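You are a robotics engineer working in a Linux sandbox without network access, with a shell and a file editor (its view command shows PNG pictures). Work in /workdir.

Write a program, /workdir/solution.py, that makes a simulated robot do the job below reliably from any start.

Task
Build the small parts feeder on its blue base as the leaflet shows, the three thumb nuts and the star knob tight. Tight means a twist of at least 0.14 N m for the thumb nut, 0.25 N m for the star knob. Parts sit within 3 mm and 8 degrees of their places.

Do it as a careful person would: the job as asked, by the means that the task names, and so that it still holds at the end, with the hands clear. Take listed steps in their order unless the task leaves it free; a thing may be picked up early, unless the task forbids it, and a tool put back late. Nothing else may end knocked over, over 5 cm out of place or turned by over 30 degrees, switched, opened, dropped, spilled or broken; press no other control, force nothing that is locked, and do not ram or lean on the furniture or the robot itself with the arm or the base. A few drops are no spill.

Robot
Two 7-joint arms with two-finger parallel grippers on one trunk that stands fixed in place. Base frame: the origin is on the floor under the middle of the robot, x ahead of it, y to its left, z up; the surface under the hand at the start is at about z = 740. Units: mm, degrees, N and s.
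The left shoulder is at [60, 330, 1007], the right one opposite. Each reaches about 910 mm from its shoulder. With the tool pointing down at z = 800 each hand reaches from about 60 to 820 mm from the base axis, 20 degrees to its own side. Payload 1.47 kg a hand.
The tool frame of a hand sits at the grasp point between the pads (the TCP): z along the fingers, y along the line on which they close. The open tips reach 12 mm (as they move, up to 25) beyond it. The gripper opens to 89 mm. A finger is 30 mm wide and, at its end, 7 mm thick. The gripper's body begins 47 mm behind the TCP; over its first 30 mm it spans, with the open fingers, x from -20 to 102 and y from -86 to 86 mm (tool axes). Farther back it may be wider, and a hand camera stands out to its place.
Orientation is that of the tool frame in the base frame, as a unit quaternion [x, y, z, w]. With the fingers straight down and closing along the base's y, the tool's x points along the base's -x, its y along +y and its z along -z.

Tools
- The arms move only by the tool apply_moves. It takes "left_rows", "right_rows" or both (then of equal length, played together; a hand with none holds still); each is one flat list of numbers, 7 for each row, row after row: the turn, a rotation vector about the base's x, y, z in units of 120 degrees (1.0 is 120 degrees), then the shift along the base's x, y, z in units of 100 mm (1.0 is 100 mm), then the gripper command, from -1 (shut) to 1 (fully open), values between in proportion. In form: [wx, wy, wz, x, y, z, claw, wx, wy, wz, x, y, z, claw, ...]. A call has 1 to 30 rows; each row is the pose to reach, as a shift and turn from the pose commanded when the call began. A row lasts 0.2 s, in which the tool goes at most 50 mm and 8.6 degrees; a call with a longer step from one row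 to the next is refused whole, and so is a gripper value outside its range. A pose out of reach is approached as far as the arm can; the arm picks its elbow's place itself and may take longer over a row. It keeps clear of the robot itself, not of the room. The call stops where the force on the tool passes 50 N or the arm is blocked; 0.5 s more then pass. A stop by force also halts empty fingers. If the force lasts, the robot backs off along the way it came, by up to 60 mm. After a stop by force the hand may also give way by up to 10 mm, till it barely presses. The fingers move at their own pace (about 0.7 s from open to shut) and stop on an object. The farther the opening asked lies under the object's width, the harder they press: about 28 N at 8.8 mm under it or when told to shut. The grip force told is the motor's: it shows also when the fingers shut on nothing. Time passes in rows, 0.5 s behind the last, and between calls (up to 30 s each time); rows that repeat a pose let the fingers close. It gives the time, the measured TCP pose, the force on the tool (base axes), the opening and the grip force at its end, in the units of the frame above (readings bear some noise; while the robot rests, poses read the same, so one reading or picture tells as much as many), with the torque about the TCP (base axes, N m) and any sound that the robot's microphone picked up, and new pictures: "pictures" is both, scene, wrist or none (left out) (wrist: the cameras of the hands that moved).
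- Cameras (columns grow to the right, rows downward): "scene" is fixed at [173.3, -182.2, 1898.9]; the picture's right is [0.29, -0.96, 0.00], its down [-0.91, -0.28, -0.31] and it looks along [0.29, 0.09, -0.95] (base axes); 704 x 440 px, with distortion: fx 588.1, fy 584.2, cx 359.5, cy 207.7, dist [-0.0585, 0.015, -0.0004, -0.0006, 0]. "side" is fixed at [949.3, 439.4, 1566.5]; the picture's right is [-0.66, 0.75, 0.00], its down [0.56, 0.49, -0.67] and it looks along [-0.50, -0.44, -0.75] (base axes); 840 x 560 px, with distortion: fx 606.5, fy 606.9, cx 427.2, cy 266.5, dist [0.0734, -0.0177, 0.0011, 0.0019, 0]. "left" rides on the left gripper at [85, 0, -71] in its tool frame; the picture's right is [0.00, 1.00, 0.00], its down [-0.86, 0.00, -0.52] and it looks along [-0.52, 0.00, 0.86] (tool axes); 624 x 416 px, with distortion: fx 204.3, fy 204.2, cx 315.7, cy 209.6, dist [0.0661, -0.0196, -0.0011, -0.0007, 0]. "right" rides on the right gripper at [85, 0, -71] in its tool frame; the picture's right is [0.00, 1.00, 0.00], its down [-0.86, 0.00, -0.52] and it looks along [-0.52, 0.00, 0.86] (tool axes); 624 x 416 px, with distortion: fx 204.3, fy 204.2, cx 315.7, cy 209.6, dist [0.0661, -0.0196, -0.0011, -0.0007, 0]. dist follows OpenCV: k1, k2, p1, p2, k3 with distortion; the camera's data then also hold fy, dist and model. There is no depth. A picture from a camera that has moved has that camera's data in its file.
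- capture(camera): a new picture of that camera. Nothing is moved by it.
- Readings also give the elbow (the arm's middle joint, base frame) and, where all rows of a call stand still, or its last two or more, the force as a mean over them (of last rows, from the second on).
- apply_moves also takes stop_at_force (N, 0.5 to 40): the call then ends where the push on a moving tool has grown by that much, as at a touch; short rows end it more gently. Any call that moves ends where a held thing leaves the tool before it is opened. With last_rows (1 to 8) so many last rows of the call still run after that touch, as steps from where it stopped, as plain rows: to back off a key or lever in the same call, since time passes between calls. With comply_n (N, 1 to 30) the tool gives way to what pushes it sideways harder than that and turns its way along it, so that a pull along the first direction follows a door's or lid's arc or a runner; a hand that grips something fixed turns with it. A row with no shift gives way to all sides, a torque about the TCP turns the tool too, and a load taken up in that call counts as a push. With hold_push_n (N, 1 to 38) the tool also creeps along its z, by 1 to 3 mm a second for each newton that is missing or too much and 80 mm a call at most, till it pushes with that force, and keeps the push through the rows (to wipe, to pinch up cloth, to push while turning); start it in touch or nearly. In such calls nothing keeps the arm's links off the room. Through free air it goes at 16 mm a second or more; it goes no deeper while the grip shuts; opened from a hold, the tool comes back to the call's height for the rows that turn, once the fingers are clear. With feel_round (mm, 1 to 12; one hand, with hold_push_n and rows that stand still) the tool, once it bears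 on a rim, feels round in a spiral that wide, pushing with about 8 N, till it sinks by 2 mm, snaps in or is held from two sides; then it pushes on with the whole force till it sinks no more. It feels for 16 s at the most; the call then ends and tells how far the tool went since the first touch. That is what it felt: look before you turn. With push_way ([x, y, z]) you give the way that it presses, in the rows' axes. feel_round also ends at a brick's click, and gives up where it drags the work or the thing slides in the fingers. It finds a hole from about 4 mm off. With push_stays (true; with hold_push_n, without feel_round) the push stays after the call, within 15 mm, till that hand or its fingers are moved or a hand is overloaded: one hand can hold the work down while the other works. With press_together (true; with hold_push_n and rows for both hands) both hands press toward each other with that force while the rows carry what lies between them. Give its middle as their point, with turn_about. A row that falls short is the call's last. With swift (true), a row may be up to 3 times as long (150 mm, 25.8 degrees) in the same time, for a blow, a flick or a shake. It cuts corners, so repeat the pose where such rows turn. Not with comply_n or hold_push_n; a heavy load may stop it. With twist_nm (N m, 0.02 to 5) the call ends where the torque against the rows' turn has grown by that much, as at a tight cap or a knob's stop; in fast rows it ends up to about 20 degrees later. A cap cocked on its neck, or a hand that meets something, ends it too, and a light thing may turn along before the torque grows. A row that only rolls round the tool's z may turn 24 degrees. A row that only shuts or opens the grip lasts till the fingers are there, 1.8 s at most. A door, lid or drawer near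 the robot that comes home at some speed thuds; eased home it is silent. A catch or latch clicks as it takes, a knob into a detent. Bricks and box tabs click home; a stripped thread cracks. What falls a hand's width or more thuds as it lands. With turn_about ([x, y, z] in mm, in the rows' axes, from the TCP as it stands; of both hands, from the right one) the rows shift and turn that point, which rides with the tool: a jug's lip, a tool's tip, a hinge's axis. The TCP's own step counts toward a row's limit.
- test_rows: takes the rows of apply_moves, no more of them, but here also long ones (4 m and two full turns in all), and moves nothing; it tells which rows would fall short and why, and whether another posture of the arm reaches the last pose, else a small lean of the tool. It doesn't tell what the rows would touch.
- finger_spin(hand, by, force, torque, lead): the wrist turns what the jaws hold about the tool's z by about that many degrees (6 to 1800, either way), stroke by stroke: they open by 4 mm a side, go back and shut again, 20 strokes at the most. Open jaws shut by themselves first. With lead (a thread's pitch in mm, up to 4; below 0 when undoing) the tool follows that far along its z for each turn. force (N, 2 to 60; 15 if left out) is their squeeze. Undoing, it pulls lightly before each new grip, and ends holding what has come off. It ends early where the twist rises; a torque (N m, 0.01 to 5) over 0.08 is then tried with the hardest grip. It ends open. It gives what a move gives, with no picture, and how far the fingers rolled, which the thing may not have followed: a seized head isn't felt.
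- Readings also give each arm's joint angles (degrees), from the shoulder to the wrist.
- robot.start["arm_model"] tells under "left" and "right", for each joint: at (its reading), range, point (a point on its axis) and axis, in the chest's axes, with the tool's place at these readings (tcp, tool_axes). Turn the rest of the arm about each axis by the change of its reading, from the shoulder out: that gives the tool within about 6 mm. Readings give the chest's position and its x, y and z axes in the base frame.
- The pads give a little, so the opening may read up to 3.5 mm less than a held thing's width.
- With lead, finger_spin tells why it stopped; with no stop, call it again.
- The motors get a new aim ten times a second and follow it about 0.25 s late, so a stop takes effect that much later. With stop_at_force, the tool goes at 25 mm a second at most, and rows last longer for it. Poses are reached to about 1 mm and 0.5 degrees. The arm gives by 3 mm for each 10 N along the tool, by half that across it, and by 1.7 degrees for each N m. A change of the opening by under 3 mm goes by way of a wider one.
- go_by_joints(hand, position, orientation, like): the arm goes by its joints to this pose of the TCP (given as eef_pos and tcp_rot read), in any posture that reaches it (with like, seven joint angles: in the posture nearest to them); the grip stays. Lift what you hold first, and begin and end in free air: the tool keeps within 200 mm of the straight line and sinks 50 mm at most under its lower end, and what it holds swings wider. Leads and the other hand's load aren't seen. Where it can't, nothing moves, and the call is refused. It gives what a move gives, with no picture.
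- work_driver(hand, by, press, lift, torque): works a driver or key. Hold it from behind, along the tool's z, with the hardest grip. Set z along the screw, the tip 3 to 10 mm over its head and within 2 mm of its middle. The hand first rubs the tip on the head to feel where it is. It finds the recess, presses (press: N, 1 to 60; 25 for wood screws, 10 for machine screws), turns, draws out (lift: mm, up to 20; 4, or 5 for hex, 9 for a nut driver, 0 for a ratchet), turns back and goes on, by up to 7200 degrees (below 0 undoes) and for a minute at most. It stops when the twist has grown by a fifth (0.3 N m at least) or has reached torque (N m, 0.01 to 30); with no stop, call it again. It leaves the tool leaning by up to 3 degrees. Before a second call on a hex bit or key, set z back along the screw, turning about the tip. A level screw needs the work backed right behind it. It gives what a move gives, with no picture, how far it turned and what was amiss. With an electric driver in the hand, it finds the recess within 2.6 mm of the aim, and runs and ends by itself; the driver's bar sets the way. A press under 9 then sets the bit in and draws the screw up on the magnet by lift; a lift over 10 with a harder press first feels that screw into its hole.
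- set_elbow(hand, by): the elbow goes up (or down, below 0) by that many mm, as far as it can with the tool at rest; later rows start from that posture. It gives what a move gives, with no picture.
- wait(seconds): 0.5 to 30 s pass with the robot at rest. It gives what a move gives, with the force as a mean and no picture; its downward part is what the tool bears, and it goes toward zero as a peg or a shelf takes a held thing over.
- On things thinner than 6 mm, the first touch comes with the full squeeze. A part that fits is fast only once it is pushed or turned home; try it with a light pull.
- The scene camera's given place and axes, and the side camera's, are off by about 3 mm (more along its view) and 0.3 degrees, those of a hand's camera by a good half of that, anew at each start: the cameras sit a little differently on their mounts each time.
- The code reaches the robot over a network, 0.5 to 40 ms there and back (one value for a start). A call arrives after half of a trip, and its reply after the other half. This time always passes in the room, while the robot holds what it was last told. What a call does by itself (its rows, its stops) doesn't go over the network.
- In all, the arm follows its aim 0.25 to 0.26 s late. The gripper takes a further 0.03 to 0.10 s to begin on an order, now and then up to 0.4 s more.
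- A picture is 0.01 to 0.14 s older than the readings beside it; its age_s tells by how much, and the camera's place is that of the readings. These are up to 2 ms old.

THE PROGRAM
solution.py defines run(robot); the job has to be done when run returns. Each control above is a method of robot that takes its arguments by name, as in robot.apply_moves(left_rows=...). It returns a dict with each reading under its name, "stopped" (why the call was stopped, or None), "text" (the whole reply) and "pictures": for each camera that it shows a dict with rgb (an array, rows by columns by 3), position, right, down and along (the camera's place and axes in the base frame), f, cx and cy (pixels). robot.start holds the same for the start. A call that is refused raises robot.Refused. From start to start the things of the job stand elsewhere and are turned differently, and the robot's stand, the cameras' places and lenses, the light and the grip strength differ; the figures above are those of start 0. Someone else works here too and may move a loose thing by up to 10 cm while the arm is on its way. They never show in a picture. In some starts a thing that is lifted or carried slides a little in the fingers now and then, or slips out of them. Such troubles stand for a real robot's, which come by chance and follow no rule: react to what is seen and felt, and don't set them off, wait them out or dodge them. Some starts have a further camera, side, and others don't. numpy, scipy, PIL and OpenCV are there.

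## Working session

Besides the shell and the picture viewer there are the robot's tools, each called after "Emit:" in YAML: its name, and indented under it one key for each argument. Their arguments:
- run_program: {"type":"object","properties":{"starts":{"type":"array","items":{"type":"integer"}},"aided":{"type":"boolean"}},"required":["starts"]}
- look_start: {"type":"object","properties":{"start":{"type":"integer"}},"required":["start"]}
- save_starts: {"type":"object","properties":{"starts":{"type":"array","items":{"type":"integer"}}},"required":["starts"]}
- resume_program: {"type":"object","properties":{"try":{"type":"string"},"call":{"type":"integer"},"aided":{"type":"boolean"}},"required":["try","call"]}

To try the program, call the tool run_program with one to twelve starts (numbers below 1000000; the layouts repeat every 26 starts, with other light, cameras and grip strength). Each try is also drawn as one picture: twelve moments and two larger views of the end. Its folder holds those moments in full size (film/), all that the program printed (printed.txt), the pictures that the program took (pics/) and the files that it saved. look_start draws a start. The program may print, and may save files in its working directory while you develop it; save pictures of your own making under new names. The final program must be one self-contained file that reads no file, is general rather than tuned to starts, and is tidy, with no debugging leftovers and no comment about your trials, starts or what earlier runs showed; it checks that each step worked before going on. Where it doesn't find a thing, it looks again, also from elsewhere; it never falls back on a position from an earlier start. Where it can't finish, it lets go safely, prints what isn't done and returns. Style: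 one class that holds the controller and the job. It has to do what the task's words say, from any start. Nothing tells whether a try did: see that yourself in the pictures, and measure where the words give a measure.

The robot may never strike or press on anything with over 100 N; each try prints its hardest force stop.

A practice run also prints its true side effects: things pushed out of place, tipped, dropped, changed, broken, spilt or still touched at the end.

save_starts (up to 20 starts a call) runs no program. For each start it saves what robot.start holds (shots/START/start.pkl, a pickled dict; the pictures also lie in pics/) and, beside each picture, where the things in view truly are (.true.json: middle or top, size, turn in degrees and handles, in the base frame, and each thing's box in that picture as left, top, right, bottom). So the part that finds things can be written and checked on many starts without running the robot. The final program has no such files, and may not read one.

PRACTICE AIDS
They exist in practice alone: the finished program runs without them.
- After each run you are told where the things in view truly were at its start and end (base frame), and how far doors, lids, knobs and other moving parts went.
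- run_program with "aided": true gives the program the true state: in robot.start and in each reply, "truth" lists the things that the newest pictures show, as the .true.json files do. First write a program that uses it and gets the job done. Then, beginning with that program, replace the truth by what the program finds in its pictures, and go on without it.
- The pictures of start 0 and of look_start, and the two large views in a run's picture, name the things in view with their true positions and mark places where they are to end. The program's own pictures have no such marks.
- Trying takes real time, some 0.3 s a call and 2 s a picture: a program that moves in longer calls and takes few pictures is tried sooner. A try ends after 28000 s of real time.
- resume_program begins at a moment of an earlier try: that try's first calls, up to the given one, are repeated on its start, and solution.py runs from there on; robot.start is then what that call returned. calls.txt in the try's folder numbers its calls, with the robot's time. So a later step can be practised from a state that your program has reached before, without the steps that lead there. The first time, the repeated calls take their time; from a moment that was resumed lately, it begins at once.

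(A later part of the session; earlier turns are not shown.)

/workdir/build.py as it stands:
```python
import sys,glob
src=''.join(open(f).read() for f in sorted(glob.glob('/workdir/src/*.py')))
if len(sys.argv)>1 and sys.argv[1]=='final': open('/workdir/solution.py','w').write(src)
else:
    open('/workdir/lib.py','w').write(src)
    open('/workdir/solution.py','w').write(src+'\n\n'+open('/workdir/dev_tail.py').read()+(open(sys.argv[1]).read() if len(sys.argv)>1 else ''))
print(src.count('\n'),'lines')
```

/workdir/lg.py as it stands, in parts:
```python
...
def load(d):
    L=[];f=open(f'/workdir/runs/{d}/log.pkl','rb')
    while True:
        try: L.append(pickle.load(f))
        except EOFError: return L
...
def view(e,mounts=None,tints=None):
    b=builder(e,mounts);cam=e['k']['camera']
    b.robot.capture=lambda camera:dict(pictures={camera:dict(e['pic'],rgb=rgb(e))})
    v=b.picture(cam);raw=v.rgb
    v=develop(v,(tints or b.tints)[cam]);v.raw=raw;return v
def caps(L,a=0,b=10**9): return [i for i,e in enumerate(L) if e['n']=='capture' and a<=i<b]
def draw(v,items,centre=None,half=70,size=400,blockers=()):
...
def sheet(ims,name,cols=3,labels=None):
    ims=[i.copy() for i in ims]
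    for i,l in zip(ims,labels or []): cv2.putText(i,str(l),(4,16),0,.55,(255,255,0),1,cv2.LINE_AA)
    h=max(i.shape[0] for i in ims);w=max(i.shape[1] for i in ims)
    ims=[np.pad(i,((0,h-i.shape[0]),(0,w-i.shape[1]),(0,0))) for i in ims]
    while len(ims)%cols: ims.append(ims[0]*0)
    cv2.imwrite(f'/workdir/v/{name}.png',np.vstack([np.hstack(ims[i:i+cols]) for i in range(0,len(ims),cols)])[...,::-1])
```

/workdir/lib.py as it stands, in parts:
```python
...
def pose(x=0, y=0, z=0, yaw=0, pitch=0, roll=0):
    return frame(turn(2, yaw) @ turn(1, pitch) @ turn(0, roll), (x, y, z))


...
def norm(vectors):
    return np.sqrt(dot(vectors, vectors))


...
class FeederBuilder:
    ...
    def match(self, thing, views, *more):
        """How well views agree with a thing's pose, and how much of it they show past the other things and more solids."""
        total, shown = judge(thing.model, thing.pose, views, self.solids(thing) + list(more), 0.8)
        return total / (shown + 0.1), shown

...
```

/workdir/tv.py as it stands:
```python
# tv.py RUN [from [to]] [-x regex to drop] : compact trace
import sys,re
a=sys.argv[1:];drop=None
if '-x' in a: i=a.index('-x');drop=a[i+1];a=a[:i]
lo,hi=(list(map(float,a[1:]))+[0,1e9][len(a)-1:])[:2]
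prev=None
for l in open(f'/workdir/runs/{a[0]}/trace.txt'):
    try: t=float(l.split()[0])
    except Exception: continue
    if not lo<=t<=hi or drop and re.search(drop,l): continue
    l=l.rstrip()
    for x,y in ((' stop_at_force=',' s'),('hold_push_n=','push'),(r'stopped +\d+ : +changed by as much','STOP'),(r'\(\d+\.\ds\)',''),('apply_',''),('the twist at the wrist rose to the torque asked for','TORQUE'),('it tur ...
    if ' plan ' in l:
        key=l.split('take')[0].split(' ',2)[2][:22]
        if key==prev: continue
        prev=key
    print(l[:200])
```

```bash
cd /workdir; python3 tv.py 011_start0 0 1500 -x 'sight|push4| spot ' | cut -c1-170 | head -150
```

```text
68 #44 calibrate 8 views base[532.0 -64.0 740.0 y3.1 t0.1] scene[0.81 -0.01 -0.69 -0.01 0.25 0.05] right[-0.42 -0.14 -1.91 0.06 0.04 0.04] left[-0.64 1.85 -2.42 0.13 -0.0
98 #72 plan coil FIT left c2.1 w20 take[597.8 72.2 819.9 y0.2 t179.9] o34 leave[532.1 -64.1 843.8 y3.1 t179.9] o34 goal[532.0 -64.0 764.0 y-176.9 t0.1] 
134 #78 inspect coil left 2v q1.68[597.4 72.0 740.1 y179.7 t0.1] truth d[0.4 -0.1 0.1] y-1.0 t0 
146 #88 pick coil True o19.9 g28.0 F[0.4 0.2 -4.0] held d[0.2 -0.1 0.4] t0/0 
154 #97 s3 [534.6 -64.3 844.6] F [0.4 -0.1 -2.4] o 19.9 STOP held d[-0.1 -0.5 0.1] t0/2
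156 #98 push10 [534.3 -64.3 844.5] F [-2.2 4.3 5.9] o 19.9 held d[-0.2 -0.5 0 ] t0/2
158 #99 insert True at[1 -0.4 0.9 -0.2 -0.6 -0.2] held d[-0.3 -0.3 -0.1] t1/2 
170 #108 seated coil True q0.84 off[-1 1.4 0.8 1.6 0.6 0.2] truth d[-0.9 1.4 0 ] y3.0 t0 ==== 
170 #108 plan spring FIT left c2.7 w22 take[378.6 38.2 819.4 y-73.2 t179.8] o36 leave[535.5 -9.8 843.3 y-176.8 t179.9] o36 goal[529.2 -10.1 764.0 y3.2 t0.1] 
177 #114 inspect spring left 2v q0.72[380.4 32.1 740.0 y106.7 t0.1] truth d[0.4 0.1 0.5] y106.0 t0 
191 #123 pick spring True o22.0 g27.7 F[-0.1 -1.2 -2.0] held d[-0.1 0.1 -0.3] t0/0 
199 #132 s3 [534.9 -10.0 852.2] F [-0.5 0.7 -0.8] o 22.0 STOP held d[-0.1 -0.3 0.9] t0/1
200 #133 push4 [534.5 -9.6 843.4] F [-2.0 -0.5 2.2] o 22.0 held d[0.3 0 0.1] t0/1
207 #134 push10 [535.7 -9.9 842.7] F [-2.3 2.3 8.3] o 22.0 held d[0.6 -0.3 0.4] t0/0
209 #135 insert True at[1.3 -0.1 -0.1 -0.1 0 -0.2] held d[0.6 -0.2 0.4] t0/0 
218 #144 seated spring True q0.94 off[0.4 0 0.7 -0.1 0.4 0.1] truth d[-0.5 -0.2 0.5] y3.0 t0 ==== 
226 #151 inspect spring left 2v q1.06[431.2 -219.4 748.1 y-88.7 t0.2] truth d[-0.9 0.5 0.6] y-89.0 t0 
241 #161 pick spring True o22.1 g27.8 F[0.1 -0.8 -1.1] held d[-0.8 -0.2 -0.5] t0/1 
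250 #170 s3 [483.7 -88.7 851.4] F [-0.1 -0.1 -2.2] o 22.1 STOP held d[-0.4 0.7 -0.2] t0/1
251 #171 push4 [483.2 -88.8 843.6] F [0.6 0.1 2.5] o 22.1 held d[-0.7 0.7 0 ] t0/1
258 #172 push10 [483.3 -88.8 843.6] F [-2.4 3.3 8.8] o 22.1 held d[-0.6 0.7 0 ] t0/1
260 #173 insert True at[-0.4 0.4 0.5 -0.1 -0.1 -0.3] held d[-0.7 0.8 0 ] t0/1 
270 #182 seated spring True q1.28 off[-0.3 0 0.5 -0.4 -0.3 0 ] truth d[0.5 -0.4 0.5] y123.0 t0 ==== 
270 #182 plan spring REST right c11.2 w19.7 take[428.3 -173.8 770.9 y16.6 t165.1] o34 leave[648.1 -477.0 808.5 y-90.0 t105.0] o34 goal[654.4 -495.6 740.5 y-180.0 t0.0] 
287 #193 inspect spring right 3v q0.75[361.2 -183.6 751.2 y-75.3 t89.6] truth d[0.3 -0.3 0.5] y-75.0 t90 
304 #206 pick spring True o20.2 g27.9 F[-0.4 0.3 -1.6] held d[0.3 -0.3 0.9] t89/90 
319 #217 set_down True 
319 #217 plan spring FIT right c2.4 w22 take[648.2 -495.7 818.8 y-0.1 t179.9] o36 leave[577.4 -94.2 843.2 y63.0 t179.9] o36 goal[580.1 -88.5 763.9 y-117.0 t0.1] 
329 #224 inspect spring right 2v q1.01[653.8 -496.2 740.0 y-179.5 t0.0] truth d[-0.1 -0.3 0.5] y-180.0 t0 
340 #234 pick spring True o22.0 g27.9 F[0.6 0.4 -3.2] held d[-0.4 0 -0.2] t0/1 
347 #243 s3 [577.0 -93.4 852.0] F [0.2 -0.1 -1.4] o 22.0 STOP held d[-0.3 -0.1 0.2] t0/1
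348 #244 push4 [577.1 -93.3 843.9] F [2.2 -0.5 2.6] o 22.0 held d[-0.1 -0.1 0.1] t0/1
355 #245 push10 [577.4 -93.4 843.8] F [-2.2 -2.8 9.4] o 22.0 held d[0.1 -0.1 0.1] t0/1
357 #246 insert True at[-0.2 0.4 0.6 0.1 0 0.3] held d[0 -0.2 0 ] t0/1 
367 #255 seated spring True q1.11 off[0.3 0.3 -0.1 0.2 -0.5 0.8] truth d[0.5 -0.4 0.4] y-117.0 t0 ==== 
378 #265 seated spring True q0.95 off[-0.6 -0.2 0.2 -0.2 0.1 0.3] truth d[0.2 -0.5 0.5] y123.0 t0 ==== 
378 #265 seated spring True q1.02 off[0.7 0 -0.1 0 -0.2 0.6] truth d[0.5 -0.3 0.5] y3.0 t0 ==== 
378 #265 seated spring True q1.16 off[-0.3 1.1 0 0.8 -0.2 0 ] truth d[0 0 0.4] y-117.0 t0 ==== 
378 #265 plan plate FIT right c2.3 w41.5 take[335.7 268.1 777.2 y-44.1 t179.8] o56 leave[532.3 -64.3 871.2 y-27.3 t179.9] o56 goal[532.3 -64.2 834.3 y122.7 t0.1] 
385 #271 inspect plate right 2v q1.36[335.7 267.9 740.2 y105.9 t0.1] truth d[-0.4 -0.1 0.7] y107.0 t0 
397 #280 pick plate True o41.8 g27.6 F[0.0 0.4 -3.8] held d[-0.9 -0.1 0.5] t0/0 
404 #289 s3 [531.8 -63.6 871.8] F [-0.2 -0.3 -2.2] o 41.8 STOP held d[0.1 0.4 1.7] t0/0
407 #290 push10 [532.3 -63.7 871.8] F [-0.4 -0.3 5.4] o 41.8 held d[-0.4 0.3 1.7] t0/0
409 #291 insert True at[0.6 0.6 1 -0.2 -0.1 -0.1] held d[-0.1 0.4 1.7] t0/0 
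418 #300 seated plate True q0.96 off[0.7 0.4 0.7 0 -0.1 -0.3] truth d[-0.1 0.6 0.8] y123.0 t0 ==== 
418 #300 plan nut FIT right c4.5 w19 take[348.9 124.7 771.3 y179.6 t180.0] o33 leave[536.8 -9.2 872.0 y122.5 t179.9] o33 goal[536.8 -9.2 840.7 y-117.5 t0.1] 
432 #311 inspect nut right 3v q1.47[348.5 124.5 740.0 y25.6 t0.0] truth d[-0.5 -0.4 0.4] y64.0 t0 
432 #311 plan nut REST right c8.2 w19 take[353.9 127.1 768.3 y-154.4 t180.0] o33 leave[292.0 246.0 768.8 y180.0 t180.0] o33 goal[286.0 246.0 740.5 y0.0 t0.0] 
452 #323 pick nut True o19.3 g27.7 F[-0.5 0.2 -1.5] held d[0.5 0.5 0.2] t0/0 
463 #333 set_down True 
463 #333 plan nut FIT right c2.5 w19 take[285.8 246.6 772.2 y-179.9 t179.9] o33 leave[536.8 -9.2 872.0 y122.5 t179.9] o33 goal[536.8 -9.2 840.7 y-57.5 t0.1] 
476 #342 inspect nut right 3v q1.46[285.0 246.6 740.0 y-10.9 t0.0] truth d[0 0.6 0.4] y38.0 t0 
490 #353 pick nut True o19.2 g28.6 F[-0.2 -0.2 0.1] held d[0.3 0.5 -0.5] t0/1 
498 #362 s3 [536.4 -9.7 878.1] F [0.2 -0.3 -0.1] o 19.2 STOP held d[-1.1 0.9 0.2] t0/0
499 #362 insert True at[-1 0 6.1 0 0.2 0.1] held d[-1.1 0.9 0.2] t0/0 
499 #363 finger [536.0 -9.6 874.9] F [-0.1 0.8 0.6] o 29.2 roll 1150.0
568 #364 finger [541.4 -8.7 876.0] F [0.0 -0.2 0.5] o 74.3 roll 821.0
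634 #365 finger [536.3 -9.6 875.9] F [0.2 -0.4 1.1] o 29.0 TORQUE roll 209.0
680 #375 seated nut True q1.53 off[-0.8 0.8 0.9 0.3 1.5 0 ] truth d[-0.3 0.3 0.1] y-28.0 t0 ==== 
680 #375 plan nut REST right c10.2 w19 take[394.2 -117.8 770.0 y85.9 t169.1] o33 leave[390.1 -134.0 770.9 y-0.0 t135.0] o33 goal[396.0 -134.0 740.5 y60.0 t0.0] 
694 #385 inspect nut right 3v q1.35[396.5 -123.1 757.4 y-84.2 t149.9] truth d[-0.2 2.2 1.1] y92.0 t43 
694 #385 plan nut REST right c27.8 w19 take[398.1 -138.5 768.9 y-84.2 t179.9] o33 leave[394.9 -132.1 769.0 y-60.0 t120.0] o33 goal[396.0 -134.0 749.9 y120.0 t90.0] 
711 #398 pick nut True o19.1 g27.3 F[0.0 -0.3 0.2] held d[-0.8 2.4 1.1] t150/44 
723 #409 set_down True 
723 #409 plan nut REST right c11.1 w19 take[406.3 -151.1 768.9 y-60.2 t179.9] o33 leave[389.3 57.6 766.3 y-60.0 t105.0] o33 goal[396.0 46.0 742.0 y120.0 t15.0] 
739 #419 inspect nut right 3v q1.13[407.1 -151.0 749.6 y120.7 t91.2] truth d[0.4 0.3 -0.5] y119.0 t90 
755 #432 pick nut True o19.4 g27.7 F[0.2 0.9 0.0] held d[-0.5 0.4 -0.6] t91/90 
764 #441 s4 [605.8 -425.4 771.4] F [1.0 0.1 0.1] o 19.4 STOP held d[-0.2 -0.6 -0.1] t15/15
769 #444 set_down True 
769 #444 plan nut REST left c32.5 w19 take[224.3 -49.1 768.7 y164.6 t172.8] o33 leave[294.9 251.1 763.5 y-150.0 t105.0] o33 goal[286.0 246.0 754.5 y-35.9 t105.0] 
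787 #454 inspect nut left 3v q1.30[228.7 -50.9 756.9 y131.4 t161.6] truth d[-0.8 0.9 1.9] y12.0 t180 
787 #454 plan nut REST left c29.7 w19 take[220.3 -41.4 768.3 y131.4 t176.6] o33 leave[291.9 249.4 765.5 y-150.0 t105.0] o33 goal[286.0 246.0 749.9 y30.0 t90.0] 
797 #455 REFUSED go_by_joints it found no way there; nothing moved
799 #456 REFUSED go_by_joints it found no way there; nothing moved
805 #458 REFUSED go_by_joints it found no way there; nothing moved
807 #459 travel FAILED [221.0 -42.2 864.2 y131.4 t176.6] 
807 #459 pick nut False o88.7 g0.1 F[-0.6 0.1 -0.3] 
807 #459 plan nut REST right c30.6 w19 take[220.3 -41.4 768.3 y131.4 t176.6] o33 leave[261.9 252.6 765.5 y150.0 t105.0] o33 goal[256.0 256.0 749.9 y-30.0 t90.0] 
827 #469 inspect nut right 3v q1.28[227.6 -50.6 756.1 y101.8 t169.7] truth d[-0.6 0.7 0.9] y12.0 t180 
845 #481 pick nut True o19.1 g28.1 F[0.0 0.1 0.2] held d[-0.5 0.6 1.5] t170/180 
854 #489 s4 [264.3 251.2 772.2] F [-0.6 -0.2 1.3] o 19.1 STOP held d[0.9 -0.3 1.9] t90/100
858 #492 set_down True 
858 #492 plan nut FIT right c2.6 w19 take[605.9 -405.4 776.0 y90.0 t165.0] o33 leave[483.5 -88.4 872.0 y62.4 t179.9] o33 goal[483.5 -88.4 840.7 y-117.6 t0.1] 
874 #502 inspect nut right 3v q1.38[605.9 -413.3 740.0 y42.1 t0.0] truth d[-0.1 -0.3 0.4] y91.0 t0 
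889 #513 lose nut[605.0 -412.8 740.0 y42.2 t0.1] 
905 #527 inspect nut right 3v q-1.14LOST[605.0 -412.8 740.0 y42.2 t0.1] truth d[-32 -1.7 -0.6] y99.0 t180 
905 #527 audit nut 
921 #536 inspect nut right 3v q1.02[637.1 -412.1 755.9 y-136.3 t172.0] truth d[-0.1 -0.1 0.6] y99.0 t180 
921 #536 plan nut REST right c31.6 w19 take[638.9 -408.1 768.8 y73.8 t172.0] o33 leave[650.8 -503.0 763.5 y60.0 t105.0] o33 goal[656.0 -494.0 754.5 y174.1 t105.0] 
933 #545 inspect nut right 3v q1.27[637.6 -411.9 755.8 y-111.4 t172.7] truth d[0.1 -0.1 0.5] y99.0 t180 
949 #557 [637.2 -407.3 882.6] F [0.7 -0.1 -0.3] o 0.0 stopped 4 : the held thing left the tool held d[-19.4 5.4 115.8] t173/0
951 #557 lose nut[637.2 -411.4 755.8 y-111.2 t172.6] 
968 #570 inspect nut right 3v q0.10LOST[637.2 -411.4 755.8 y-111.2 t172.6] truth d[-19.4 5.4 1.5] y70.0 t0 
968 #570 audit nut 
982 #580 inspect nut right 3v q1.31[655.9 -415.7 740.0 y-72.3 t0.0] truth d[-0.1 0.3 0.4] y70.0 t0 
982 #580 plan nut FIT right c2.5 w19 take[655.9 -415.7 771.3 y-162.3 t180.0] o33 leave[483.5 -88.4 872.0 y-117.6 t179.9] o33 goal[483.5 -88.4 840.7 y-27.6 t0.1] 
994 #589 inspect nut right 3v q1.03[655.9 -415.8 740.0 y-30.0 t0.0] truth d[0 0.2 0.4] y70.0 t0 
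1010 #601 pick nut True o19.2 g27.5 F[0.5 -0.8 -0.5] held d[0.3 0 0.1] t0/0 
1018 #610 s3 [484.9 -86.6 884.6] F [0.2 -0.4 -0.2] o 19.2 STOP held d[-0.6 -0.9 0.4] t0/0
1019 #611 push4 [485.0 -86.6 878.6] F [-1.5 -1.9 4.3] o 19.2 held d[-0.5 0.1 -0.6] t0/2
1026 #611 insert True at[1 1.4 6.4 0 0 0.1] held d[-0.5 0.1 -0.6] t0/2 
1026 #612 finger [483.8 -87.6 876.1] F [-0.7 0.0 0.7] o 29.3 roll 1060.0
1085 #613 finger [483.3 -86.9 874.0] F [-0.3 -0.4 -0.1] o 29.3 roll 1080.0
1152 #614 finger [482.7 -87.6 875.0] F [0.4 0.2 -0.7] o 49.1 TORQUE roll 183.0
1204 #626 seated nut True q1.02 off[-0.3 -0.3 0.9 -3 -1.2 0 ] truth d[0.2 -0.3 0.1] y110.0 t0 ==== 
1204 #626 plan nut REST right c9.2 w19 take[238.9 266.0 776.1 y149.9 t179.8] o33 leave[267.6 249.3 766.3 y150.0 t105.0] o33 goal[256.0 256.0 742.0 y-30.0 t15.0] 
1218 #635 inspect nut right 3v q1.00[253.3 264.7 756.9 y-111.5 t133.0] truth d[-0.7 1.7 1.9] y60.0 t90 
1218 #635 plan nut REST right c27.2 w19 take[247.0 248.7 770.1 y-111.5 t167.0] o33 leave[252.4 256.0 771.4 y180.0 t150.0] o33 goal[256.0 256.0 750.0 y0.0 t90.0] 
1222 #636 REFUSED go_by_joints it found no way there; nothing moved
1238 #650 pick nut True o15.3 g28.4 F[0.1 0.1 -0.1] held d[0.5 0.6 1.9] t133/90 
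1251 #661 set_down True 
1251 #661 plan nut REST right c9.2 w19 take[236.5 256.4 770.0 y-179.9 t180.0] o33 leave[267.6 249.3 766.3 y150.0 t105.0] o33 goal[256.0 256.0 742.0 y-30.0 t15.0] 
1263 #670 inspect nut right 3v q1.02[243.8 257.6 757.2 y-5.4 t157.3] truth d[-0.4 1.3 0.4] y1.0 t90 
1263 #670 plan nut REST left c29.9 w19 take[260.7 256.0 766.5 y174.6 t112.7] o33 leave[334.0 226.0 769.2 y180.0 t180.0] o33 goal[336.0 226.0 749.9 y-116.6 t90.0] 
1287 #684 pick nut True o15.2 g27.8 F[-0.4 0.1 -0.3] held d[-1.1 -0.3 1 ] t157/90 
1287 #684 REFUSED go_by_joints it found no way there; nothing moved
1290 #685 REFUSED go_by_joints it found no way there; nothing moved
1308 #697 set_down True 
1308 #697 plan nut REST left c10.5 w19 take[355.2 227.1 768.9 y-0.1 t179.9] o33 leave[297.6 252.7 766.3 y-150.0 t105.0] o33 goal[286.0 246.0 742.0 y30.0 t15.0] 
1319 #706 inspect nut left 3v q1.06[347.0 237.4 748.9 y87.2 t82.2] truth d[0.6 3.1 -0.1] y0.0 t90 
1319 #706 plan nut REST left c9.1 w19 take[345.9 215.1 767.9 y-92.8 t172.8] o33 leave[299.7 253.9 765.1 y-150.0 t105.0] o33 goal[286.0 246.0 740.5 y30.0 t0.0] 
1334 #718 pick nut True o19.2 g28.4 F[-0.5 0.4 0.1] held d[-0.1 3.6 0.1] t82/90 
1342 #726 s4 [300.9 254.5 772.0] F [-0.8 -0.1 0.3] o 19.2 STOP held d[0.9 0.5 -3.9] t0/172
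1347 #729 set_down True 
1347 #729 plan nut FIT right c3.2 w19 take[286.8 246.4 778.0 y60.1 t179.7] o33 leave[577.4 -95.3 871.9 y-27.8 t179.9] o33 goal[577.4 -95.3 840.6 y-57.8 t0.1] 
1365 #740 inspect nut right 3v q1.19[293.2 252.6 755.8 y121.6 t172.2] truth d[0.5 0.7 0.6] y-57.0 t180 
1365 #740 plan nut REST right c32.7 w19 take[298.6 245.0 769.5 y-58.4 t172.2] o33 leave[290.5 238.2 767.2 y120.0 t105.0] o33 goal[286.0 246.0 753.4 y-60.0 t105.0] 
1383 #752 pick nut True o19.5 g28.4 F[0.3 -0.5 -0.4] held d[0.2 -0.3 0.4] t172/180 
1394 #754 travel FAILED [290.7 237.9 922.1 y120.0 t105.0] 
1394 #754 set_down False 
1410 #765 set_down True 
1425 #774 inspect nut right 3v q1.27[293.5 252.1 755.8 y-5.7 t172.7] truth d[-0.4 0.2 0.5] y-57.0 t180 
1442 #785 pick nut True o19.1 g27.6 F[-0.1 0.1 -1.4] held d[-0.1 -0.4 1.7] t173/180 
1448 #791 s4 [263.8 299.8 772.0] F [0.0 -0.1 -0.7] o 19.1 STOP held d[1.1 -0.8 0.6] t105/112
1450 #793 s4 [264.7 301.6 772.1] F [0.7 -0.4 0.2] o 19.1 STOP held d[1 -0.9 0.7] t105/112
1455 #796 set_down True 
1455 #796 plan nut REST left c17.9 w19 take[244.9 325.5 776.5 y149.8 t146.7] o33 leave[300.4 254.3 763.5 y-150.0 t105.0] o33 goal[286.0 246.0 743.5 y179.1 t15.0] 
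1477 #807 inspect nut left 3v q1.02[253.7 297.6 743.4 y-120.1 t37.0] truth d[-1 -0.6 -0.7] y-123.0 t90 
1477 #807 plan nut REST left c8.9 w19 take[260.4 309.1 770.3 y59.9 t158.0] o33 leave[288.7 241.2 770.1 y120.0 t165.0] o33 goal[286.0 246.0 740.5 y-60.0 t0.0] 
1491 #819 pick nut False o32.1 g0.2 F[0.7 0.4 0.7] 
1495 #822 REFUSED go_by_joints it found no way there; nothing moved
1497 #823 travel FAILED [214.8 305.9 882.0 y126.7 t180.0] 
1497 #823 REFUSED go_by_joints it found no way there; nothing moved
1500 #824 travel FAILED [231.2 245.7 882.0 y171.7 t180.0] 
```

```bash
cd /workdir; python3 tv.py 011_start2 0 1200 -x 'sight|push4|push10| spot | plan |seated.*True|set_down True' | cut -c1-150 | head -75
```

```text
64 #44 calibrate 8 views base[459.9 -79.8 740.0 y-90.0 t0.1] scene[-0.11 0.18 -0.02 -0.05 -0.05 -0.01] right[0.21 1.2 -0.08 -0.07 0.21 0.02] left[0.1 
129 #78 inspect coil left 2v q1.37[482.0 192.8 740.0 y113.3 t0.1] truth d[0 -0.2 0 ] y-67.0 t0 
142 #88 pick coil True o19.9 g27.1 F[-0.2 -0.3 -5.4] held d[-0.3 0.5 -0.1] t0/0 
148 #97 s3 [460.5 -82.1 844.1] F [0.3 -0.5 -3.6] o 19.9 STOP held d[0.5 1 -0.3] t0/2
150 #98 push10 [460.6 -82.2 844.1] F [-3.9 3.9 4.8] o 19.9 held d[0.6 0.9 -0.3] t0/2
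152 #99 insert True at[0.6 -0.2 0.7 0 -0.1 -0.1] held d[0.6 1 -0.3] t0/2 
169 #114 inspect spring left 2v q0.94[321.5 -83.2 748.1 y78.4 t0.2] truth d[-0.4 -0.1 0.6] y81.0 t0 
182 #123 pick spring True o22.1 g27.8 F[0.3 0.3 -0.4] held d[0.1 0 0.5] t0/0 
192 #132 s3 [514.0 -85.9 843.9] F [0.5 0.5 0.4] o 22.1 STOP held d[-0.3 -1.1 0.1] t0/1
194 #133 push10 [514.0 -86.8 843.3] F [-1.2 0.9 8.3] o 22.1 held d[-0.1 -1.1 0.5] t0/0
196 #134 insert True at[0 -1.4 0 0 -0.1 0 ] held d[-0.1 -1.1 -0.5] t0/0 
213 #149 inspect spring left 2v q0.99[259.0 -36.7 748.0 y-109.5 t0.1] truth d[0 -0.8 0.5] y-110.0 t0 
227 #158 pick spring True o22.0 g27.8 F[0.6 -0.4 -1.2] held d[-0.6 -1.7 0.8] t0/0 
235 #167 s3 [439.1 -29.6 843.4] F [-0.2 -0.5 0.1] o 22.0 STOP held d[-0.4 -0.3 0.2] t0/1
237 #168 push10 [440.1 -29.9 843.0] F [-1.8 3.8 8.2] o 22.0 held d[-0.5 -0.6 0.8] t0/0
239 #169 insert True at[0.5 -0.4 0.3 -0.2 0.2 0.3] held d[-0.6 -0.6 -0.2] t0/0 
259 #185 inspect spring right 2v q0.63[373.3 -385.6 740.0 y-16.3 t0.0] truth d[0.2 0.4 0.5] y-16.0 t0 
269 #194 pick spring True o22.0 g27.9 F[0.0 -0.8 -1.9] held d[-0.2 -0.1 0.1] t0/0 
277 #203 s3 [427.1 -123.7 842.8] F [0.4 -0.5 0.6] o 22.0 STOP held d[1.2 0 -0.7] t0/0
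279 #204 push10 [427.5 -123.2 842.6] F [-1.8 -0.5 8.3] o 22.0 held d[0.7 -0.6 0.1] t0/0
281 #205 insert True at[0.9 0.1 -0.4 0 -0.3 -0.1] held d[0.7 -0.7 0.1] t0/0 
308 #230 inspect plate right 2v q0.44LOST[341.0 262.8 740.0 y114.6 t0.0] truth d[-55 25.8 0.5] y-6.0 t0 
308 #230 audit plate 
323 #241 inspect plate left 3v q1.50[396.0 237.0 740.4 y113.0 t0.3] truth d[0.1 0.2 0.8] y-6.0 t0 
344 #255 pick plate True o41.9 g27.7 F[-0.2 0.2 -4.2] held d[0.4 0.2 0.2] t1/0 
351 #264 s3 [461.0 -79.2 871.7] F [-0.4 0.6 -3.3] o 41.9 STOP held d[-0.8 -0.3 0.3] t0/0
354 #265 push10 [461.2 -79.0 871.7] F [-4.1 -2.2 6.2] o 41.9 held d[-0.6 -0.1 0.3] t0/0
356 #266 insert True at[0.3 0.6 0.5 0.1 -0.1 -0.1] held d[-0.7 -0.2 0.3] t0/0 
383 #286 inspect nut right 3v q1.24[595.7 -152.4 740.0 y-123.3 t0.0] truth d[-0.2 0.5 0.4] y10.0 t0 
399 #297 pick nut True o19.5 g27.7 F[-0.1 -1.3 -0.3] held d[-0.2 -0.1 -0.2] t0/0 
404 #306 s3 [514.1 -85.4 883.9] F [-1.2 0.1 0.8] o 19.5 STOP held d[-1.2 -0.5 0.4] t0/0
406 #307 push4 [514.6 -86.3 878.8] F [-0.3 -2.3 4.5] o 19.5 held d[-0.7 -0.4 -0.7] t0/1
412 #307 insert True at[-0.3 -0.7 6.3 -0.1 0 -0.1] held d[-0.7 -0.4 -0.7] t0/1 
412 #308 finger [513.3 -87.2 875.5] F [-0.3 -1.0 -0.5] o 29.2 roll 1210.0
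480 #309 finger [514.3 -87.1 873.2] F [0.3 -0.1 -0.3] o 29.2 TORQUE roll 981.0
585 #329 inspect nut left 3v q1.22[292.7 -333.0 740.0 y-60.0 t0.0] truth d[-0.2 0 0.4] y-18.0 t0 
596 #338 pick nut True o19.1 g27.7 F[-0.1 -0.5 0.2] held d[0.2 0.2 -0.7] t0/0 
604 #348 s3 [438.8 -31.0 882.3] F [-0.4 1.5 -0.6] o 19.1 STOP held d[-0.8 1.4 -0.5] t0/0
606 #349 push4 [439.4 -31.2 878.2] F [0.7 1.9 4.8] o 19.1 held d[-0.1 1.2 -0.6] t0/1
612 #349 insert True at[1.4 0.2 6.3 -0.1 -0.3 0.1] held d[-0.1 1.2 -0.6] t0/1 
612 #350 finger [438.8 -29.8 875.7] F [1.0 0.5 0.6] o 29.3 roll 1040.0
672 #351 finger [439.5 -29.9 872.7] F [0.0 0.4 0.7] o 29.3 roll 1110.0
740 #352 finger [439.6 -29.6 873.8] F [-0.1 0.4 -0.1] o 29.9 TORQUE roll 184.0
794 #367 REFUSED go_by_joints it found no way there; nothing moved
798 #368 travel FAILED [266.5 -114.8 882.1 y152.9 t180.0] 
801 #371 inspect nut left 3v q1.27[227.6 -189.5 755.3 y-56.8 t175.9] truth d[0.2 -0.2 0 ] y-120.0 t180 
815 #381 pick nut True o19.4 g27.9 F[0.3 0.0 -0.8] held d[0.2 -0.5 0.2] t176/180 
822 #387 s4 [291.9 255.0 771.7] F [0.4 0.0 0.0] o 19.4 STOP held d[0 0.5 -0.1] t105/109
825 #389 s4 [292.0 255.0 771.7] F [0.3 -0.8 -0.8] o 19.4 STOP held d[0.1 0.4 -0.1] t105/109
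843 #402 inspect nut left 3v q-0.76LOST[286.6 245.6 762.8 y-5.5 t105.2] truth d[-11.9 -23.6 13.9] y-27.0 t0 
843 #402 audit nut 
855 #411 inspect nut left 3v q1.42[295.0 263.0 740.0 y-21.0 t0.0] truth d[0.1 0.1 0.4] y-27.0 t0 
872 #423 pick nut True o19.4 g27.9 F[0.2 0.8 -0.1] held d[-0.3 0.1 -0.4] t0/0 
882 #433 s3 [426.7 -123.4 878.6] F [-0.3 -0.3 0.3] o 19.4 STOP held d[-0.9 -0.8 0.7] t0/0
884 #433 insert True at[-0.9 -0.4 6.6 0.1 0.1 -0.1] held d[-0.9 -0.8 0.7] t0/0 
884 #434 finger [427.5 -122.3 874.4] F [0.1 0.0 -0.1] o 29.2 roll 1050.0
943 #435 finger [426.9 -122.3 873.1] F [-0.4 -0.5 0.2] o 29.2 roll 1080.0
1011 #436 finger [426.9 -123.3 873.8] F [0.2 -0.1 -0.2] o 29.2 TORQUE roll 246.0
1067 #453 inspect cover left 2v q1.49[615.9 282.5 740.4 y-7.8 t0.3] truth d[-1 -0.3 0.3] y93.0 t0 
1080 #462 pick cover True o3.4 g25.4 F[0.3 -0.5 -4.0] held d[-0.8 1.8 2.5] t0/2 
1092 #472 insert True at[1.1 0.3 5.9 0.1 0.2 0.1] held d[-0.5 -0.3 0.8] t0/0 
1114 #489 inspect bowl right 2v q1.16[578.6 -468.5 740.7 y-58.3 t0.5] truth d[0.1 -0.5 0.7] y-58.0 t0 
1126 #501 pick bowl True o4.3 g27.1 F[0.5 0.6 -5.9] held d[0.9 -1.6 1.5] t1/1 
1137 #512 s3 [537.7 -66.2 909.4] F [-1.5 -0.3 -5.9] o 4.3 STOP held d[-0.4 0.2 0.6] t0/0
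1139 #513 push4 [538.2 -65.8 907.8] F [-1.3 -1.3 -0.9] o 4.3 held d[0 0.6 0.5] t1/1
1145 #514 push4 [538.1 -65.3 907.8] F [-0.7 -0.7 -2.7] o 4.3 held d[0 0.7 0.4] t0/1
1155 #519 s3 [537.7 -65.7 909.6] F [-0.7 0.0 -6.0] o 4.3 STOP held d[-0.2 0.1 0.7] t0/0
1156 #520 push4 [537.7 -66.0 908.1] F [-1.1 0.2 -2.5] o 4.3 held d[-0.3 -0.3 0.6] t0/1
1163 #521 push4 [537.7 -66.2 908.3] F [-0.8 1.1 -2.2] o 4.3 held d[-0.3 -0.2 0.5] t0/0
1172 #526 s3 [538.2 -66.0 908.3] F [-1.1 0.0 -5.5] o 4.3 STOP held d[0.2 0.1 0.3] t0/0
1174 #527 push4 [538.1 -66.5 907.8] F [-1.3 0.4 -1.1] o 4.3 held d[0.1 -0.5 0.2] t0/1
1183 #532 s3 [537.5 -66.1 908.5] F [-0.2 0.1 -4.1] o 4.3 STOP held d[-0.4 -0.1 0.4] t0/0
1185 #533 push4 [537.3 -66.0 908.3] F [1.1 1.7 -2.1] o 4.3 held d[0.4 -0.4 0.3] t0/0
1194 #538 s3 [538.0 -66.0 908.0] F [-0.8 0.0 -6.1] o 4.3 STOP held d[0.1 -0.4 0.1] t0/0
1196 #539 push4 [538.0 -66.5 907.9] F [-2.0 0.1 -1.8] o 4.3 held d[0 -0.6 -0.1] t0/0
```

```bash
cd /workdir; python3 tv.py 011_start14 0 1500 -x 'sight|push4|push10| spot | plan |seated.*True|set_down True| s3 ' | cut -c1-150 | head -75
```

```text
60 #42 calibrate 8 views base[459.9 -30.1 740.0 y-89.9 t0.2] scene[-0.07 0.14 -2.36 0 -0.05 -0.04] right[-0.52 0.74 1.29 -0.12 0.03 -0.06] left[0.68 -
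130 #79 inspect spring right 3v q1.06[449.1 -159.3 748.8 y-3.2 t52.8] truth d[0.1 0 -0.3] y-3.0 t53 
130 #79 gone spring 
130 #79 audit spring 
146 #89 inspect spring left 3v q0.75[422.0 184.0 740.0 y-31.3 t0.2] truth d[-0.1 -0.2 0.5] y-32.0 t0 
171 #100 inspect spring right 3v q1.06[448.1 -159.3 749.2 y-2.8 t52.7] truth d[-0.4 -0.1 0.2] y-3.0 t53 
171 #100 gone spring 
171 #100 audit spring 
189 #110 inspect spring left 3v q0.78[421.8 183.9 740.0 y-31.7 t0.2] truth d[-0.2 -0.2 0.5] y-32.0 t0 
214 #121 inspect spring right 3v q1.08[448.9 -159.5 749.0 y-2.7 t53.0] truth d[-0.1 0 -0.3] y-3.0 t53 
229 #130 pick spring True o20.0 g27.5 F[0.5 1.0 -1.5] held d[0.3 -0.4 0 ] t53/53 
254 #147 inspect coil right 2v q1.47[595.8 -15.7 740.0 y25.7 t0.1] truth d[-0.2 -0.7 0 ] y26.0 t0 
266 #157 pick coil True o19.9 g27.6 F[0.3 0.1 -5.3] held d[0.1 -0.3 -0.2] t0/0 
273 #166 s3 [460.3 -27.7 844.7] F [-0.3 0.1 -3.2] o 19.9 STOP held d[0.2 -0.8 -0.4] t0/2
275 #167 push10 [460.4 -27.8 844.7] F [-0.9 -2.6 4.1] o 19.9 held d[0.3 -0.7 -0.4] t0/2
277 #168 insert True at[0.6 0.2 0.7 0 -0.2 -0.2] held d[0.4 -0.7 -0.4] t0/1 
295 #183 inspect spring right 2v q0.89[421.6 183.9 740.0 y-32.1 t0.0] truth d[-0.5 -0.1 0.5] y-32.0 t0 
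306 #192 pick spring True o22.3 g27.8 F[0.1 0.0 -1.9] held d[0.6 -0.2 0.1] t0/0 
313 #201 s3 [514.0 -35.1 843.8] F [0.8 -0.2 0.4] o 22.3 STOP held d[-0.2 0.1 0.2] t0/1
315 #202 push10 [514.4 -35.2 843.7] F [-3.4 -3.2 8.5] o 22.3 held d[0.1 0 0.1] t0/1
317 #203 insert True at[0.3 1 0.7 0.2 0 0.1] held d[0.1 0.1 0.1] t0/1 
334 #218 inspect spring right 2v q0.84[304.6 -530.7 740.1 y120.3 t0.2] truth d[-0.6 0.4 0.6] y120.0 t0 
346 #229 pick spring True o22.2 g28.0 F[0.7 0.7 -1.1] held d[0.1 0.4 -0.3] t0/0 
355 #238 s3 [438.9 20.8 843.7] F [-0.7 -0.2 0.0] o 22.2 STOP held d[-0.1 0.3 0 ] t1/0
358 #239 push10 [439.2 20.6 843.4] F [-4.2 -3.5 9.8] o 22.2 held d[-0.7 0.4 0.7] t0/0
360 #240 insert True at[0.3 0.4 0.4 0.2 0.2 0.2] held d[-0.7 0.5 0.7] t0/0 
387 #260 inspect spring left 3v q1.06[362.7 -132.8 751.0 y106.5 t76.4] truth d[0.1 0.1 0.5] y106.0 t76 
401 #269 pick spring True o20.1 g28.0 F[0.4 0.2 -0.5] held d[-0.4 -0.4 0.4] t76/76 
423 #286 inspect spring left 2v q0.86[434.5 159.7 740.0 y60.3 t0.1] truth d[0.5 -0.2 0.5] y60.0 t0 
435 #295 pick spring True o22.1 g27.7 F[0.6 -0.5 -2.9] held d[0.1 -0.1 0.3] t0/0 
445 #306 s3 [427.0 -74.0 852.7] F [-0.9 0.3 -0.9] o 22.1 STOP held d[-0.5 0 -0.2] t0/0
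446 #307 push4 [427.3 -73.8 843.7] F [-2.5 1.9 2.9] o 22.1 held d[-0.4 0.2 -0.3] t0/1
453 #308 push10 [427.2 -73.7 843.6] F [-3.9 4.5 10.1] o 22.1 held d[-0.5 0.3 -0.3] t0/0
455 #309 insert True at[-0.9 -0.2 0 0.1 0 -0.1] held d[-0.5 0.2 -0.3] t0/0 
483 #334 inspect plate left 2v q1.41[313.3 450.8 740.1 y58.0 t0.1] truth d[-0.7 -0.2 0.6] y179.0 t0 
495 #344 pick plate True o42.0 g28.0 F[0.4 -0.1 -4.5] held d[0.3 0.2 0.3] t0/0 
504 #353 s3 [459.8 -29.2 871.4] F [0.1 -0.2 -3.1] o 42.0 STOP held d[-0.3 -0.6 0.3] t0/0
507 #354 push10 [460.3 -29.6 871.4] F [-1.8 1.4 5.8] o 42.0 held d[0.2 0 1.3] t0/0
509 #355 insert True at[0.3 -0.5 0.5 -0.1 0.1 0.1] held d[0.1 0.1 1.3] t0/0 
530 #373 inspect nut left 3v q1.46[312.1 -14.7 748.0 y-62.2 t0.0] truth d[0.2 0.3 0.4] y51.0 t0 
544 #383 pick nut True o19.2 g27.8 F[0.3 0.3 -0.4] held d[0 0.4 -0.3] t0/0 
554 #393 s3 [514.3 -36.0 878.3] F [0.1 -1.2 0.3] o 19.2 STOP held d[-0.9 0.8 -0.7] t0/0
556 #393 insert True at[-0.9 0.2 6.3 0 -0.1 -0.1] held d[-0.9 0.8 -0.7] t0/0 
556 #394 finger [514.0 -36.9 876.0] F [0.2 0.7 0.3] o 29.5 roll 1270.0
624 #395 finger [513.3 -36.9 875.9] F [0.0 -0.5 0.3] o 29.7 roll 804.0
690 #396 finger [513.5 -37.2 876.1] F [-0.1 0.2 0.0] o 29.9 TORQUE roll 74.0
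736 #416 inspect nut right 3v q0.98[328.0 108.8 748.0 y6.2 t0.0] truth d[-0.1 -0.2 0.4] y-83.0 t0 
750 #426 pick nut True o19.3 g27.7 F[-0.2 -0.4 -0.1] held d[-0.3 0 -0.3] t0/1 
756 #435 s3 [437.6 21.2 882.2] F [-0.1 -1.0 -0.6] o 19.3 STOP held d[0.3 -0.4 -0.2] t0/1
757 #436 push4 [437.8 21.8 877.9] F [1.8 -0.7 3.2] o 19.3 held d[0.5 -0.8 -0.5] t0/1
764 #436 insert True at[0.9 0.7 6.7 0 -0.2 -0.1] held d[0.5 -0.8 -0.5] t0/1 
764 #437 finger [438.0 20.7 875.6] F [-0.4 0.1 0.7] o 29.1 roll 1200.0
826 #438 finger [438.6 19.2 875.3] F [0.5 -0.1 0.5] o 29.1 roll 900.0
885 #439 finger [439.2 20.4 877.0] F [0.1 0.2 0.5] o 29.1 TORQUE roll 231.0
956 #457 inspect nut right 3v q1.48[227.2 -12.0 740.0 y77.7 t0.0] truth d[0.2 0 0.4] y135.0 t0 
971 #466 pick nut True o19.2 g27.9 F[0.4 0.0 0.9] held d[0 0.3 -0.4] t0/0 
981 #476 s3 [428.1 -73.0 883.6] F [-0.1 0.3 0.2] o 19.2 STOP held d[-0.8 0.1 -0.4] t0/0
982 #477 push4 [427.7 -72.2 878.6] F [-0.3 -2.3 2.7] o 19.2 held d[-1.1 -0.2 -0.4] t0/1
989 #477 insert True at[-0.5 1.3 6.4 -0.1 -0.1 -0.1] held d[-1.1 -0.2 -0.4] t0/1 
989 #478 finger [426.9 -73.5 875.9] F [0.2 0.0 0.6] o 29.2 roll 1010.0
1048 #479 finger [427.2 -72.2 874.4] F [0.8 -1.1 -0.6] o 49.4 roll 703.0
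1113 #480 finger [427.0 -72.9 877.4] F [-0.1 -0.9 -0.8] o 74.1 roll 181.0
1179 #481 finger [427.6 -72.8 876.0] F [-0.6 -0.2 -0.9] o 29.0 TORQUE roll 344.0
1251 #497 inspect cover left 2v q1.38[586.3 314.6 740.5 y-4.7 t0.3] truth d[-0.7 -0.1 0.4] y51.0 t0 
1264 #507 pick cover True o3.6 g25.6 F[-0.7 0.4 -2.6] held d[0.6 0.6 2.8] t0/2 
1281 #518 insert True at[-0.1 0.5 4.7 0.1 0.2 0 ] held d[0.1 -0.1 0.6] t0/0 
1304 #536 inspect bowl right 2v q1.15[543.7 -393.5 740.2 y151.1 t0.1] truth d[-1 -0.5 0.2] y151.0 t0 
1316 #548 pick bowl False o17.4 g0.0 F[0.5 0.1 0.1] 
1322 #554 inspect bowl right 2v q1.15[543.8 -393.4 740.5 y151.7 t0.3] truth d[-1.2 -0.4 0.4] y151.0 t0 
1336 #567 pick bowl True o4.6 g26.9 F[0.1 0.2 -5.2] held d[-0.6 1.5 2.1] t0/1 
1347 #577 s3 [538.7 -16.7 909.7] F [-0.4 -0.7 -3.8] o 4.6 STOP held d[0.3 -1.4 0.5] t0/0
1349 #578 push4 [537.9 -17.6 907.2] F [-1.9 -1.8 -2.9] o 4.6 held d[0.4 -1.9 0.3] t1/1
1355 #579 push4 [537.9 -17.2 907.2] F [-0.9 0.1 -2.1] o 4.6 held d[-0.5 -1.9 0.2] t0/1
1365 #584 s3 [537.8 -17.0 907.6] F [-1.0 0.1 -5.3] o 4.6 STOP held d[-0.3 -2 0.3] t0/0
1366 #585 push4 [538.2 -16.9 907.2] F [-0.7 -0.2 -2.6] o 4.6 held d[0 -1.9 0.4] t1/1
```

```bash
cd /workdir; export OMP_NUM_THREADS=1 OPENBLAS_NUM_THREADS=1; python3 build.py; cat > x2.py <<'E'
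from lg import *
seen={}
for run in ['011_start12','011_start13','011_start0']:
    L=load(run)
    for i,e in enumerate(L):
        for t in e['r'].get('truth') or []:
            k=t['name']
            seen.setdefault(k,t)
for k,t in seen.items(): print({a:b for a,b in t.items() if a not in('boxes','box')})
E
python3 x2.py | cut -c1-260
```

```text
1833 lines
{'name': 'feeder base', 'centre': [457.0, -80.0, 757.0], 'size': [172.0, 179.0, 34.0], 'yaw': -90.0, 'tilt': 0, 'foot_top_z': [740.0, 774.0]}
{'name': 'magnet coil', 'centre': [583.0, -80.0, 773.0], 'size': [44.0, 36.0, 66.0], 'yaw': -100.0, 'tilt': 0, 'foot_top_z': [740.0, 806.0]}
{'name': 'spring pack', 'centre': [374.0, 160.0, 784.0], 'size': [33.0, 22.0, 89.0], 'yaw': 123.0, 'tilt': 0, 'foot_top_z': [740.0, 829.0]}
{'name': 'drive plate', 'centre': [345.0, 323.0, 778.0], 'size': [144.0, 144.0, 75.0], 'yaw': -83.0, 'tilt': 0, 'foot_top_z': [740.0, 815.0]}
{'name': 'drive cover', 'centre': [599.0, 277.0, 784.0], 'size': [164.0, 164.0, 88.0], 'yaw': -28.0, 'tilt': 0, 'foot_top_z': [740.0, 828.0]}
{'name': 'small feeder bowl', 'centre': [492.0, -523.0, 762.0], 'size': [217.0, 172.0, 44.0], 'yaw': -24.0, 'tilt': 0, 'foot_top_z': [740.0, 784.0]}
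{'name': 'centre cone', 'centre': [552.0, 72.0, 749.0], 'size': [54.0, 54.0, 18.0], 'yaw': -134.0, 'tilt': 0, 'foot_top_z': [740.0, 758.0]}
{'name': 'clamp washer', 'centre': [292.0, -255.0, 758.0], 'size': [28.0, 28.0, 3.0], 'yaw': -90.0, 'tilt': 0, 'foot_top_z': [756.0, 759.0]}
{'name': 'track wiper', 'centre': [440.0, -258.0, 765.0], 'size': [36.0, 18.0, 34.0], 'yaw': -87.0, 'tilt': 0, 'foot_top_z': [748.0, 782.0]}
{'name': 'air jet', 'centre': [526.0, -346.0, 757.0], 'size': [35.0, 18.0, 34.0], 'yaw': 128.0, 'tilt': 0, 'foot_top_z': [740.0, 774.0]}
{'name': 'light gate', 'centre': [583.0, -164.0, 757.0], 'size': [43.0, 18.0, 34.0], 'yaw': 176.0, 'tilt': 0, 'foot_top_z': [740.0, 774.0]}
{'name': 'thumb nut', 'centre': [485.0, -270.0, 755.0], 'size': [19.0, 19.0, 15.0], 'yaw': 2.0, 'tilt': 0, 'foot_top_z': [748.0, 763.0]}
{'name': 'star knob', 'centre': [529.0, 123.0, 755.0], 'size': [38.0, 42.0, 30.0], 'yaw': 16.0, 'tilt': 0, 'foot_top_z': [740.0, 770.0]}
{'name': 'leaflet', 'centre': [766.0, -156.0, 873.0], 'size': [420.0, 193.0, 265.0], 'yaw': -84.0, 'tilt': 0, 'foot_top_z': [740.0, 1005.0]}
```

```bash
cd /workdir; export OMP_NUM_THREADS=1 OPENBLAS_NUM_THREADS=1; cat > x3.py <<'E'
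# collect all close-view groups of a part with truth -> v/close_<name>.pkl
from lg import *
import re,glob
runs=sys.argv[1:]
out={}
for run in runs:
    L=load(run)
    for l in open(f'/workdir/runs/{run}/trace.txt'):
        m=re.match(r'\s*([\d.]+) #(\d+) inspect (\w+ \w+) (\w+) (\d)v',l)
        if not m: continue
        idx=int(m[2]);name=m[3];n=int(m[5])
        c=[i for i in caps(L,0,idx)][-n:]
        if n==0: continue
        es=[L[i] for i in c]
        tr=[t for e in es for t in e['r'].get('truth') or [] if t['name'].endswith(name)]
        if not tr: continue
        for e in es: e['r']={k:v for k,v in e['r'].items() if k=='truth'}
        out.setdefault(name,[]).append(dict(run=run,idx=idx,es=es,line=l.strip()))
for name,g in out.items():
    pickle.dump(g,open(f'v/close_{name.split()[1]}.pkl','wb'));print(name,len(g))
E
python3 x3.py 011_start0 011_start2 011_start4 011_start7 011_start12 011_start13 011_start14 011_start19; du -sh v/close_*; df -h /workdir | tail -1
```

```text
magnet coil 21
spring pack 114
drive plate 14
thumb nut 88
drive cover 9
feeder bowl 46
centre cone 19
air jet 5
clamp washer 3
32M	v/close_bowl.pkl
14M	v/close_coil.pkl
14M	v/close_cone.pkl
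6.5M	v/close_cover.pkl
5.3M	v/close_jet.pkl
87M	v/close_nut.pkl
102M	v/close_pack.pkl
9.7M	v/close_plate.pkl
3.1M	v/close_washer.pkl
/dev/vda        252G  3.6G   78G   5% /
```

```bash
cd /workdir; export OMP_NUM_THREADS=1 OPENBLAS_NUM_THREADS=1; cat > x4.py <<'E'
from lg import *
G=pickle.load(open('v/close_nut.pkl','rb'))
def truth(g,name):
    st=g['es'][-1]['state']
    T=[t for e in g['es'] for t in e['r'].get('truth') or [] if t['name'].endswith(name)]
    eye=np.array(g['es'][0]['pic']['position'])
    import re
    p=np.array([float(x) for x in re.search(r'\[(\S+) (\S+) (\S+) y',g['line']).groups()])
    return min(T,key=lambda t:norm(p-t['centre']))
if __name__=='__main__':
  ims=[];lab=[];done={}
  for k,g in enumerate(G):
    t=truth(g,'thumb nut')
    print(k,g['run'][4:],t['centre'],t['tilt'],t['yaw'],g['line'].split('v ')[1][:40]) if t['tilt']>5 else 0
    key=round(t['tilt']/20)
    if done.get(key,0)>=1+(key in(4,9)): continue
    done[key]=done.get(key,0)+1
    for e in g['es'][:3]:
        v=view(e);ims.append(draw(v,[],t['centre'],18,260));lab.append(f"{k} t{t['tilt']} d{norm(v.pose[:3,3]-t['centre']):.0f}")
  sheet(ims,'nuts',6,lab)
E
python3 x4.py
```

```text
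2 start0 [397.0, -129.0, 750.0] 43 92.0 q1.35[396.5 -123.1 757.4 y-84.2 t149.9] 
3 start0 [403.0, -145.0, 750.0] 90 119.0 q1.13[407.1 -151.0 749.6 y120.7 t91.2] t
4 start0 [228.0, -50.0, 748.0] 180 12.0 q1.30[228.7 -50.9 756.9 y131.4 t161.6] t
5 start0 [228.0, -50.0, 748.0] 180 12.0 q1.28[227.6 -50.6 756.1 y101.8 t169.7] t
7 start0 [637.0, -411.0, 748.0] 180 99.0 q-1.14LOST[605.0 -412.8 740.0 y42.2 t0.1
8 start0 [637.0, -411.0, 748.0] 180 99.0 q1.02[637.1 -412.1 755.9 y-136.3 t172.0]
9 start0 [637.0, -411.0, 748.0] 180 99.0 q1.27[637.6 -411.9 755.8 y-111.4 t172.7]
13 start0 [252.0, 258.0, 750.0] 90 60.0 q1.00[253.3 264.7 756.9 y-111.5 t133.0] 
14 start0 [247.0, 256.0, 750.0] 90 1.0 q1.02[243.8 257.6 757.2 y-5.4 t157.3] tr
15 start0 [346.0, 227.0, 750.0] 90 0.0 q1.06[347.0 237.4 748.9 y87.2 t82.2] tru
16 start0 [293.0, 251.0, 748.0] 180 -57.0 q1.19[293.2 252.6 755.8 y121.6 t172.2] t
17 start0 [293.0, 252.0, 748.0] 180 -57.0 q1.27[293.5 252.1 755.8 y-5.7 t172.7] tr
18 start0 [257.0, 302.0, 750.0] 90 -123.0 q1.02[253.7 297.6 743.4 y-120.1 t37.0] t
19 start0 [255.0, 300.0, 750.0] 90 -121.0 q1.03[253.1 301.7 756.7 y-75.7 t164.0] t
20 start0 [255.0, 300.0, 750.0] 90 -121.0 q1.15[260.5 296.7 749.2 y-33.3 t87.5] tr
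26 start2 [227.0, -189.0, 748.0] 180 -120.0 q1.27[227.6 -189.5 755.3 y-56.8 t175.9] 
30 start4 [506.0, -130.0, 859.0] 6 -65.0 q0.77[506.8 -131.7 849.3 y-25.1 t0.0] tr
31 start4 [506.0, -130.0, 859.0] 6 -65.0 q0.81[504.8 -130.7 870.6 y-146.6 t173.1]
32 start4 [505.0, -130.0, 859.0] 6 -64.0 q1.30[504.2 -130.3 870.2 y-25.8 t175.1] 
33 start4 [506.0, -129.0, 859.0] 6 -64.0 q1.09[504.5 -129.7 870.0 y152.6 t172.8] 
35 start4 [505.0, -129.0, 859.0] 6 -63.0 q1.16[504.4 -129.0 870.1 y-145.0 t176.1]
36 start4 [505.0, -128.0, 859.0] 6 -63.0 q1.05[503.7 -128.4 870.3 y-24.9 t173.6] 
37 start4 [504.0, -127.0, 859.0] 6 -63.0 q0.72[503.1 -127.7 870.2 y-53.2 t172.6] 
38 start4 [414.0, 157.0, 818.0] 31 17.0 q-0.75LOST[395.8 97.1 756.1 y21.9 t124.4
43 start7 [365.0, -128.0, 756.0] 180 127.0 q1.02[366.3 -128.5 763.9 y5.7 t172.1] tr
45 start7 [365.0, -128.0, 756.0] 180 127.0 q1.04[365.5 -128.8 763.4 y-0.5 t175.4] t
56 start13 [490.0, 445.0, 750.0] 90 1.0 q-1.55LOST[490.8 411.7 759.6 y-0.1 t105.
57 start13 [490.0, 445.0, 750.0] 90 1.0 q0.97[490.3 446.1 740.0 y12.5 t0.0] trut
58 start13 [490.0, 442.0, 750.0] 90 -17.0 q1.14[487.7 434.7 750.0 y70.7 t92.5] tru
```

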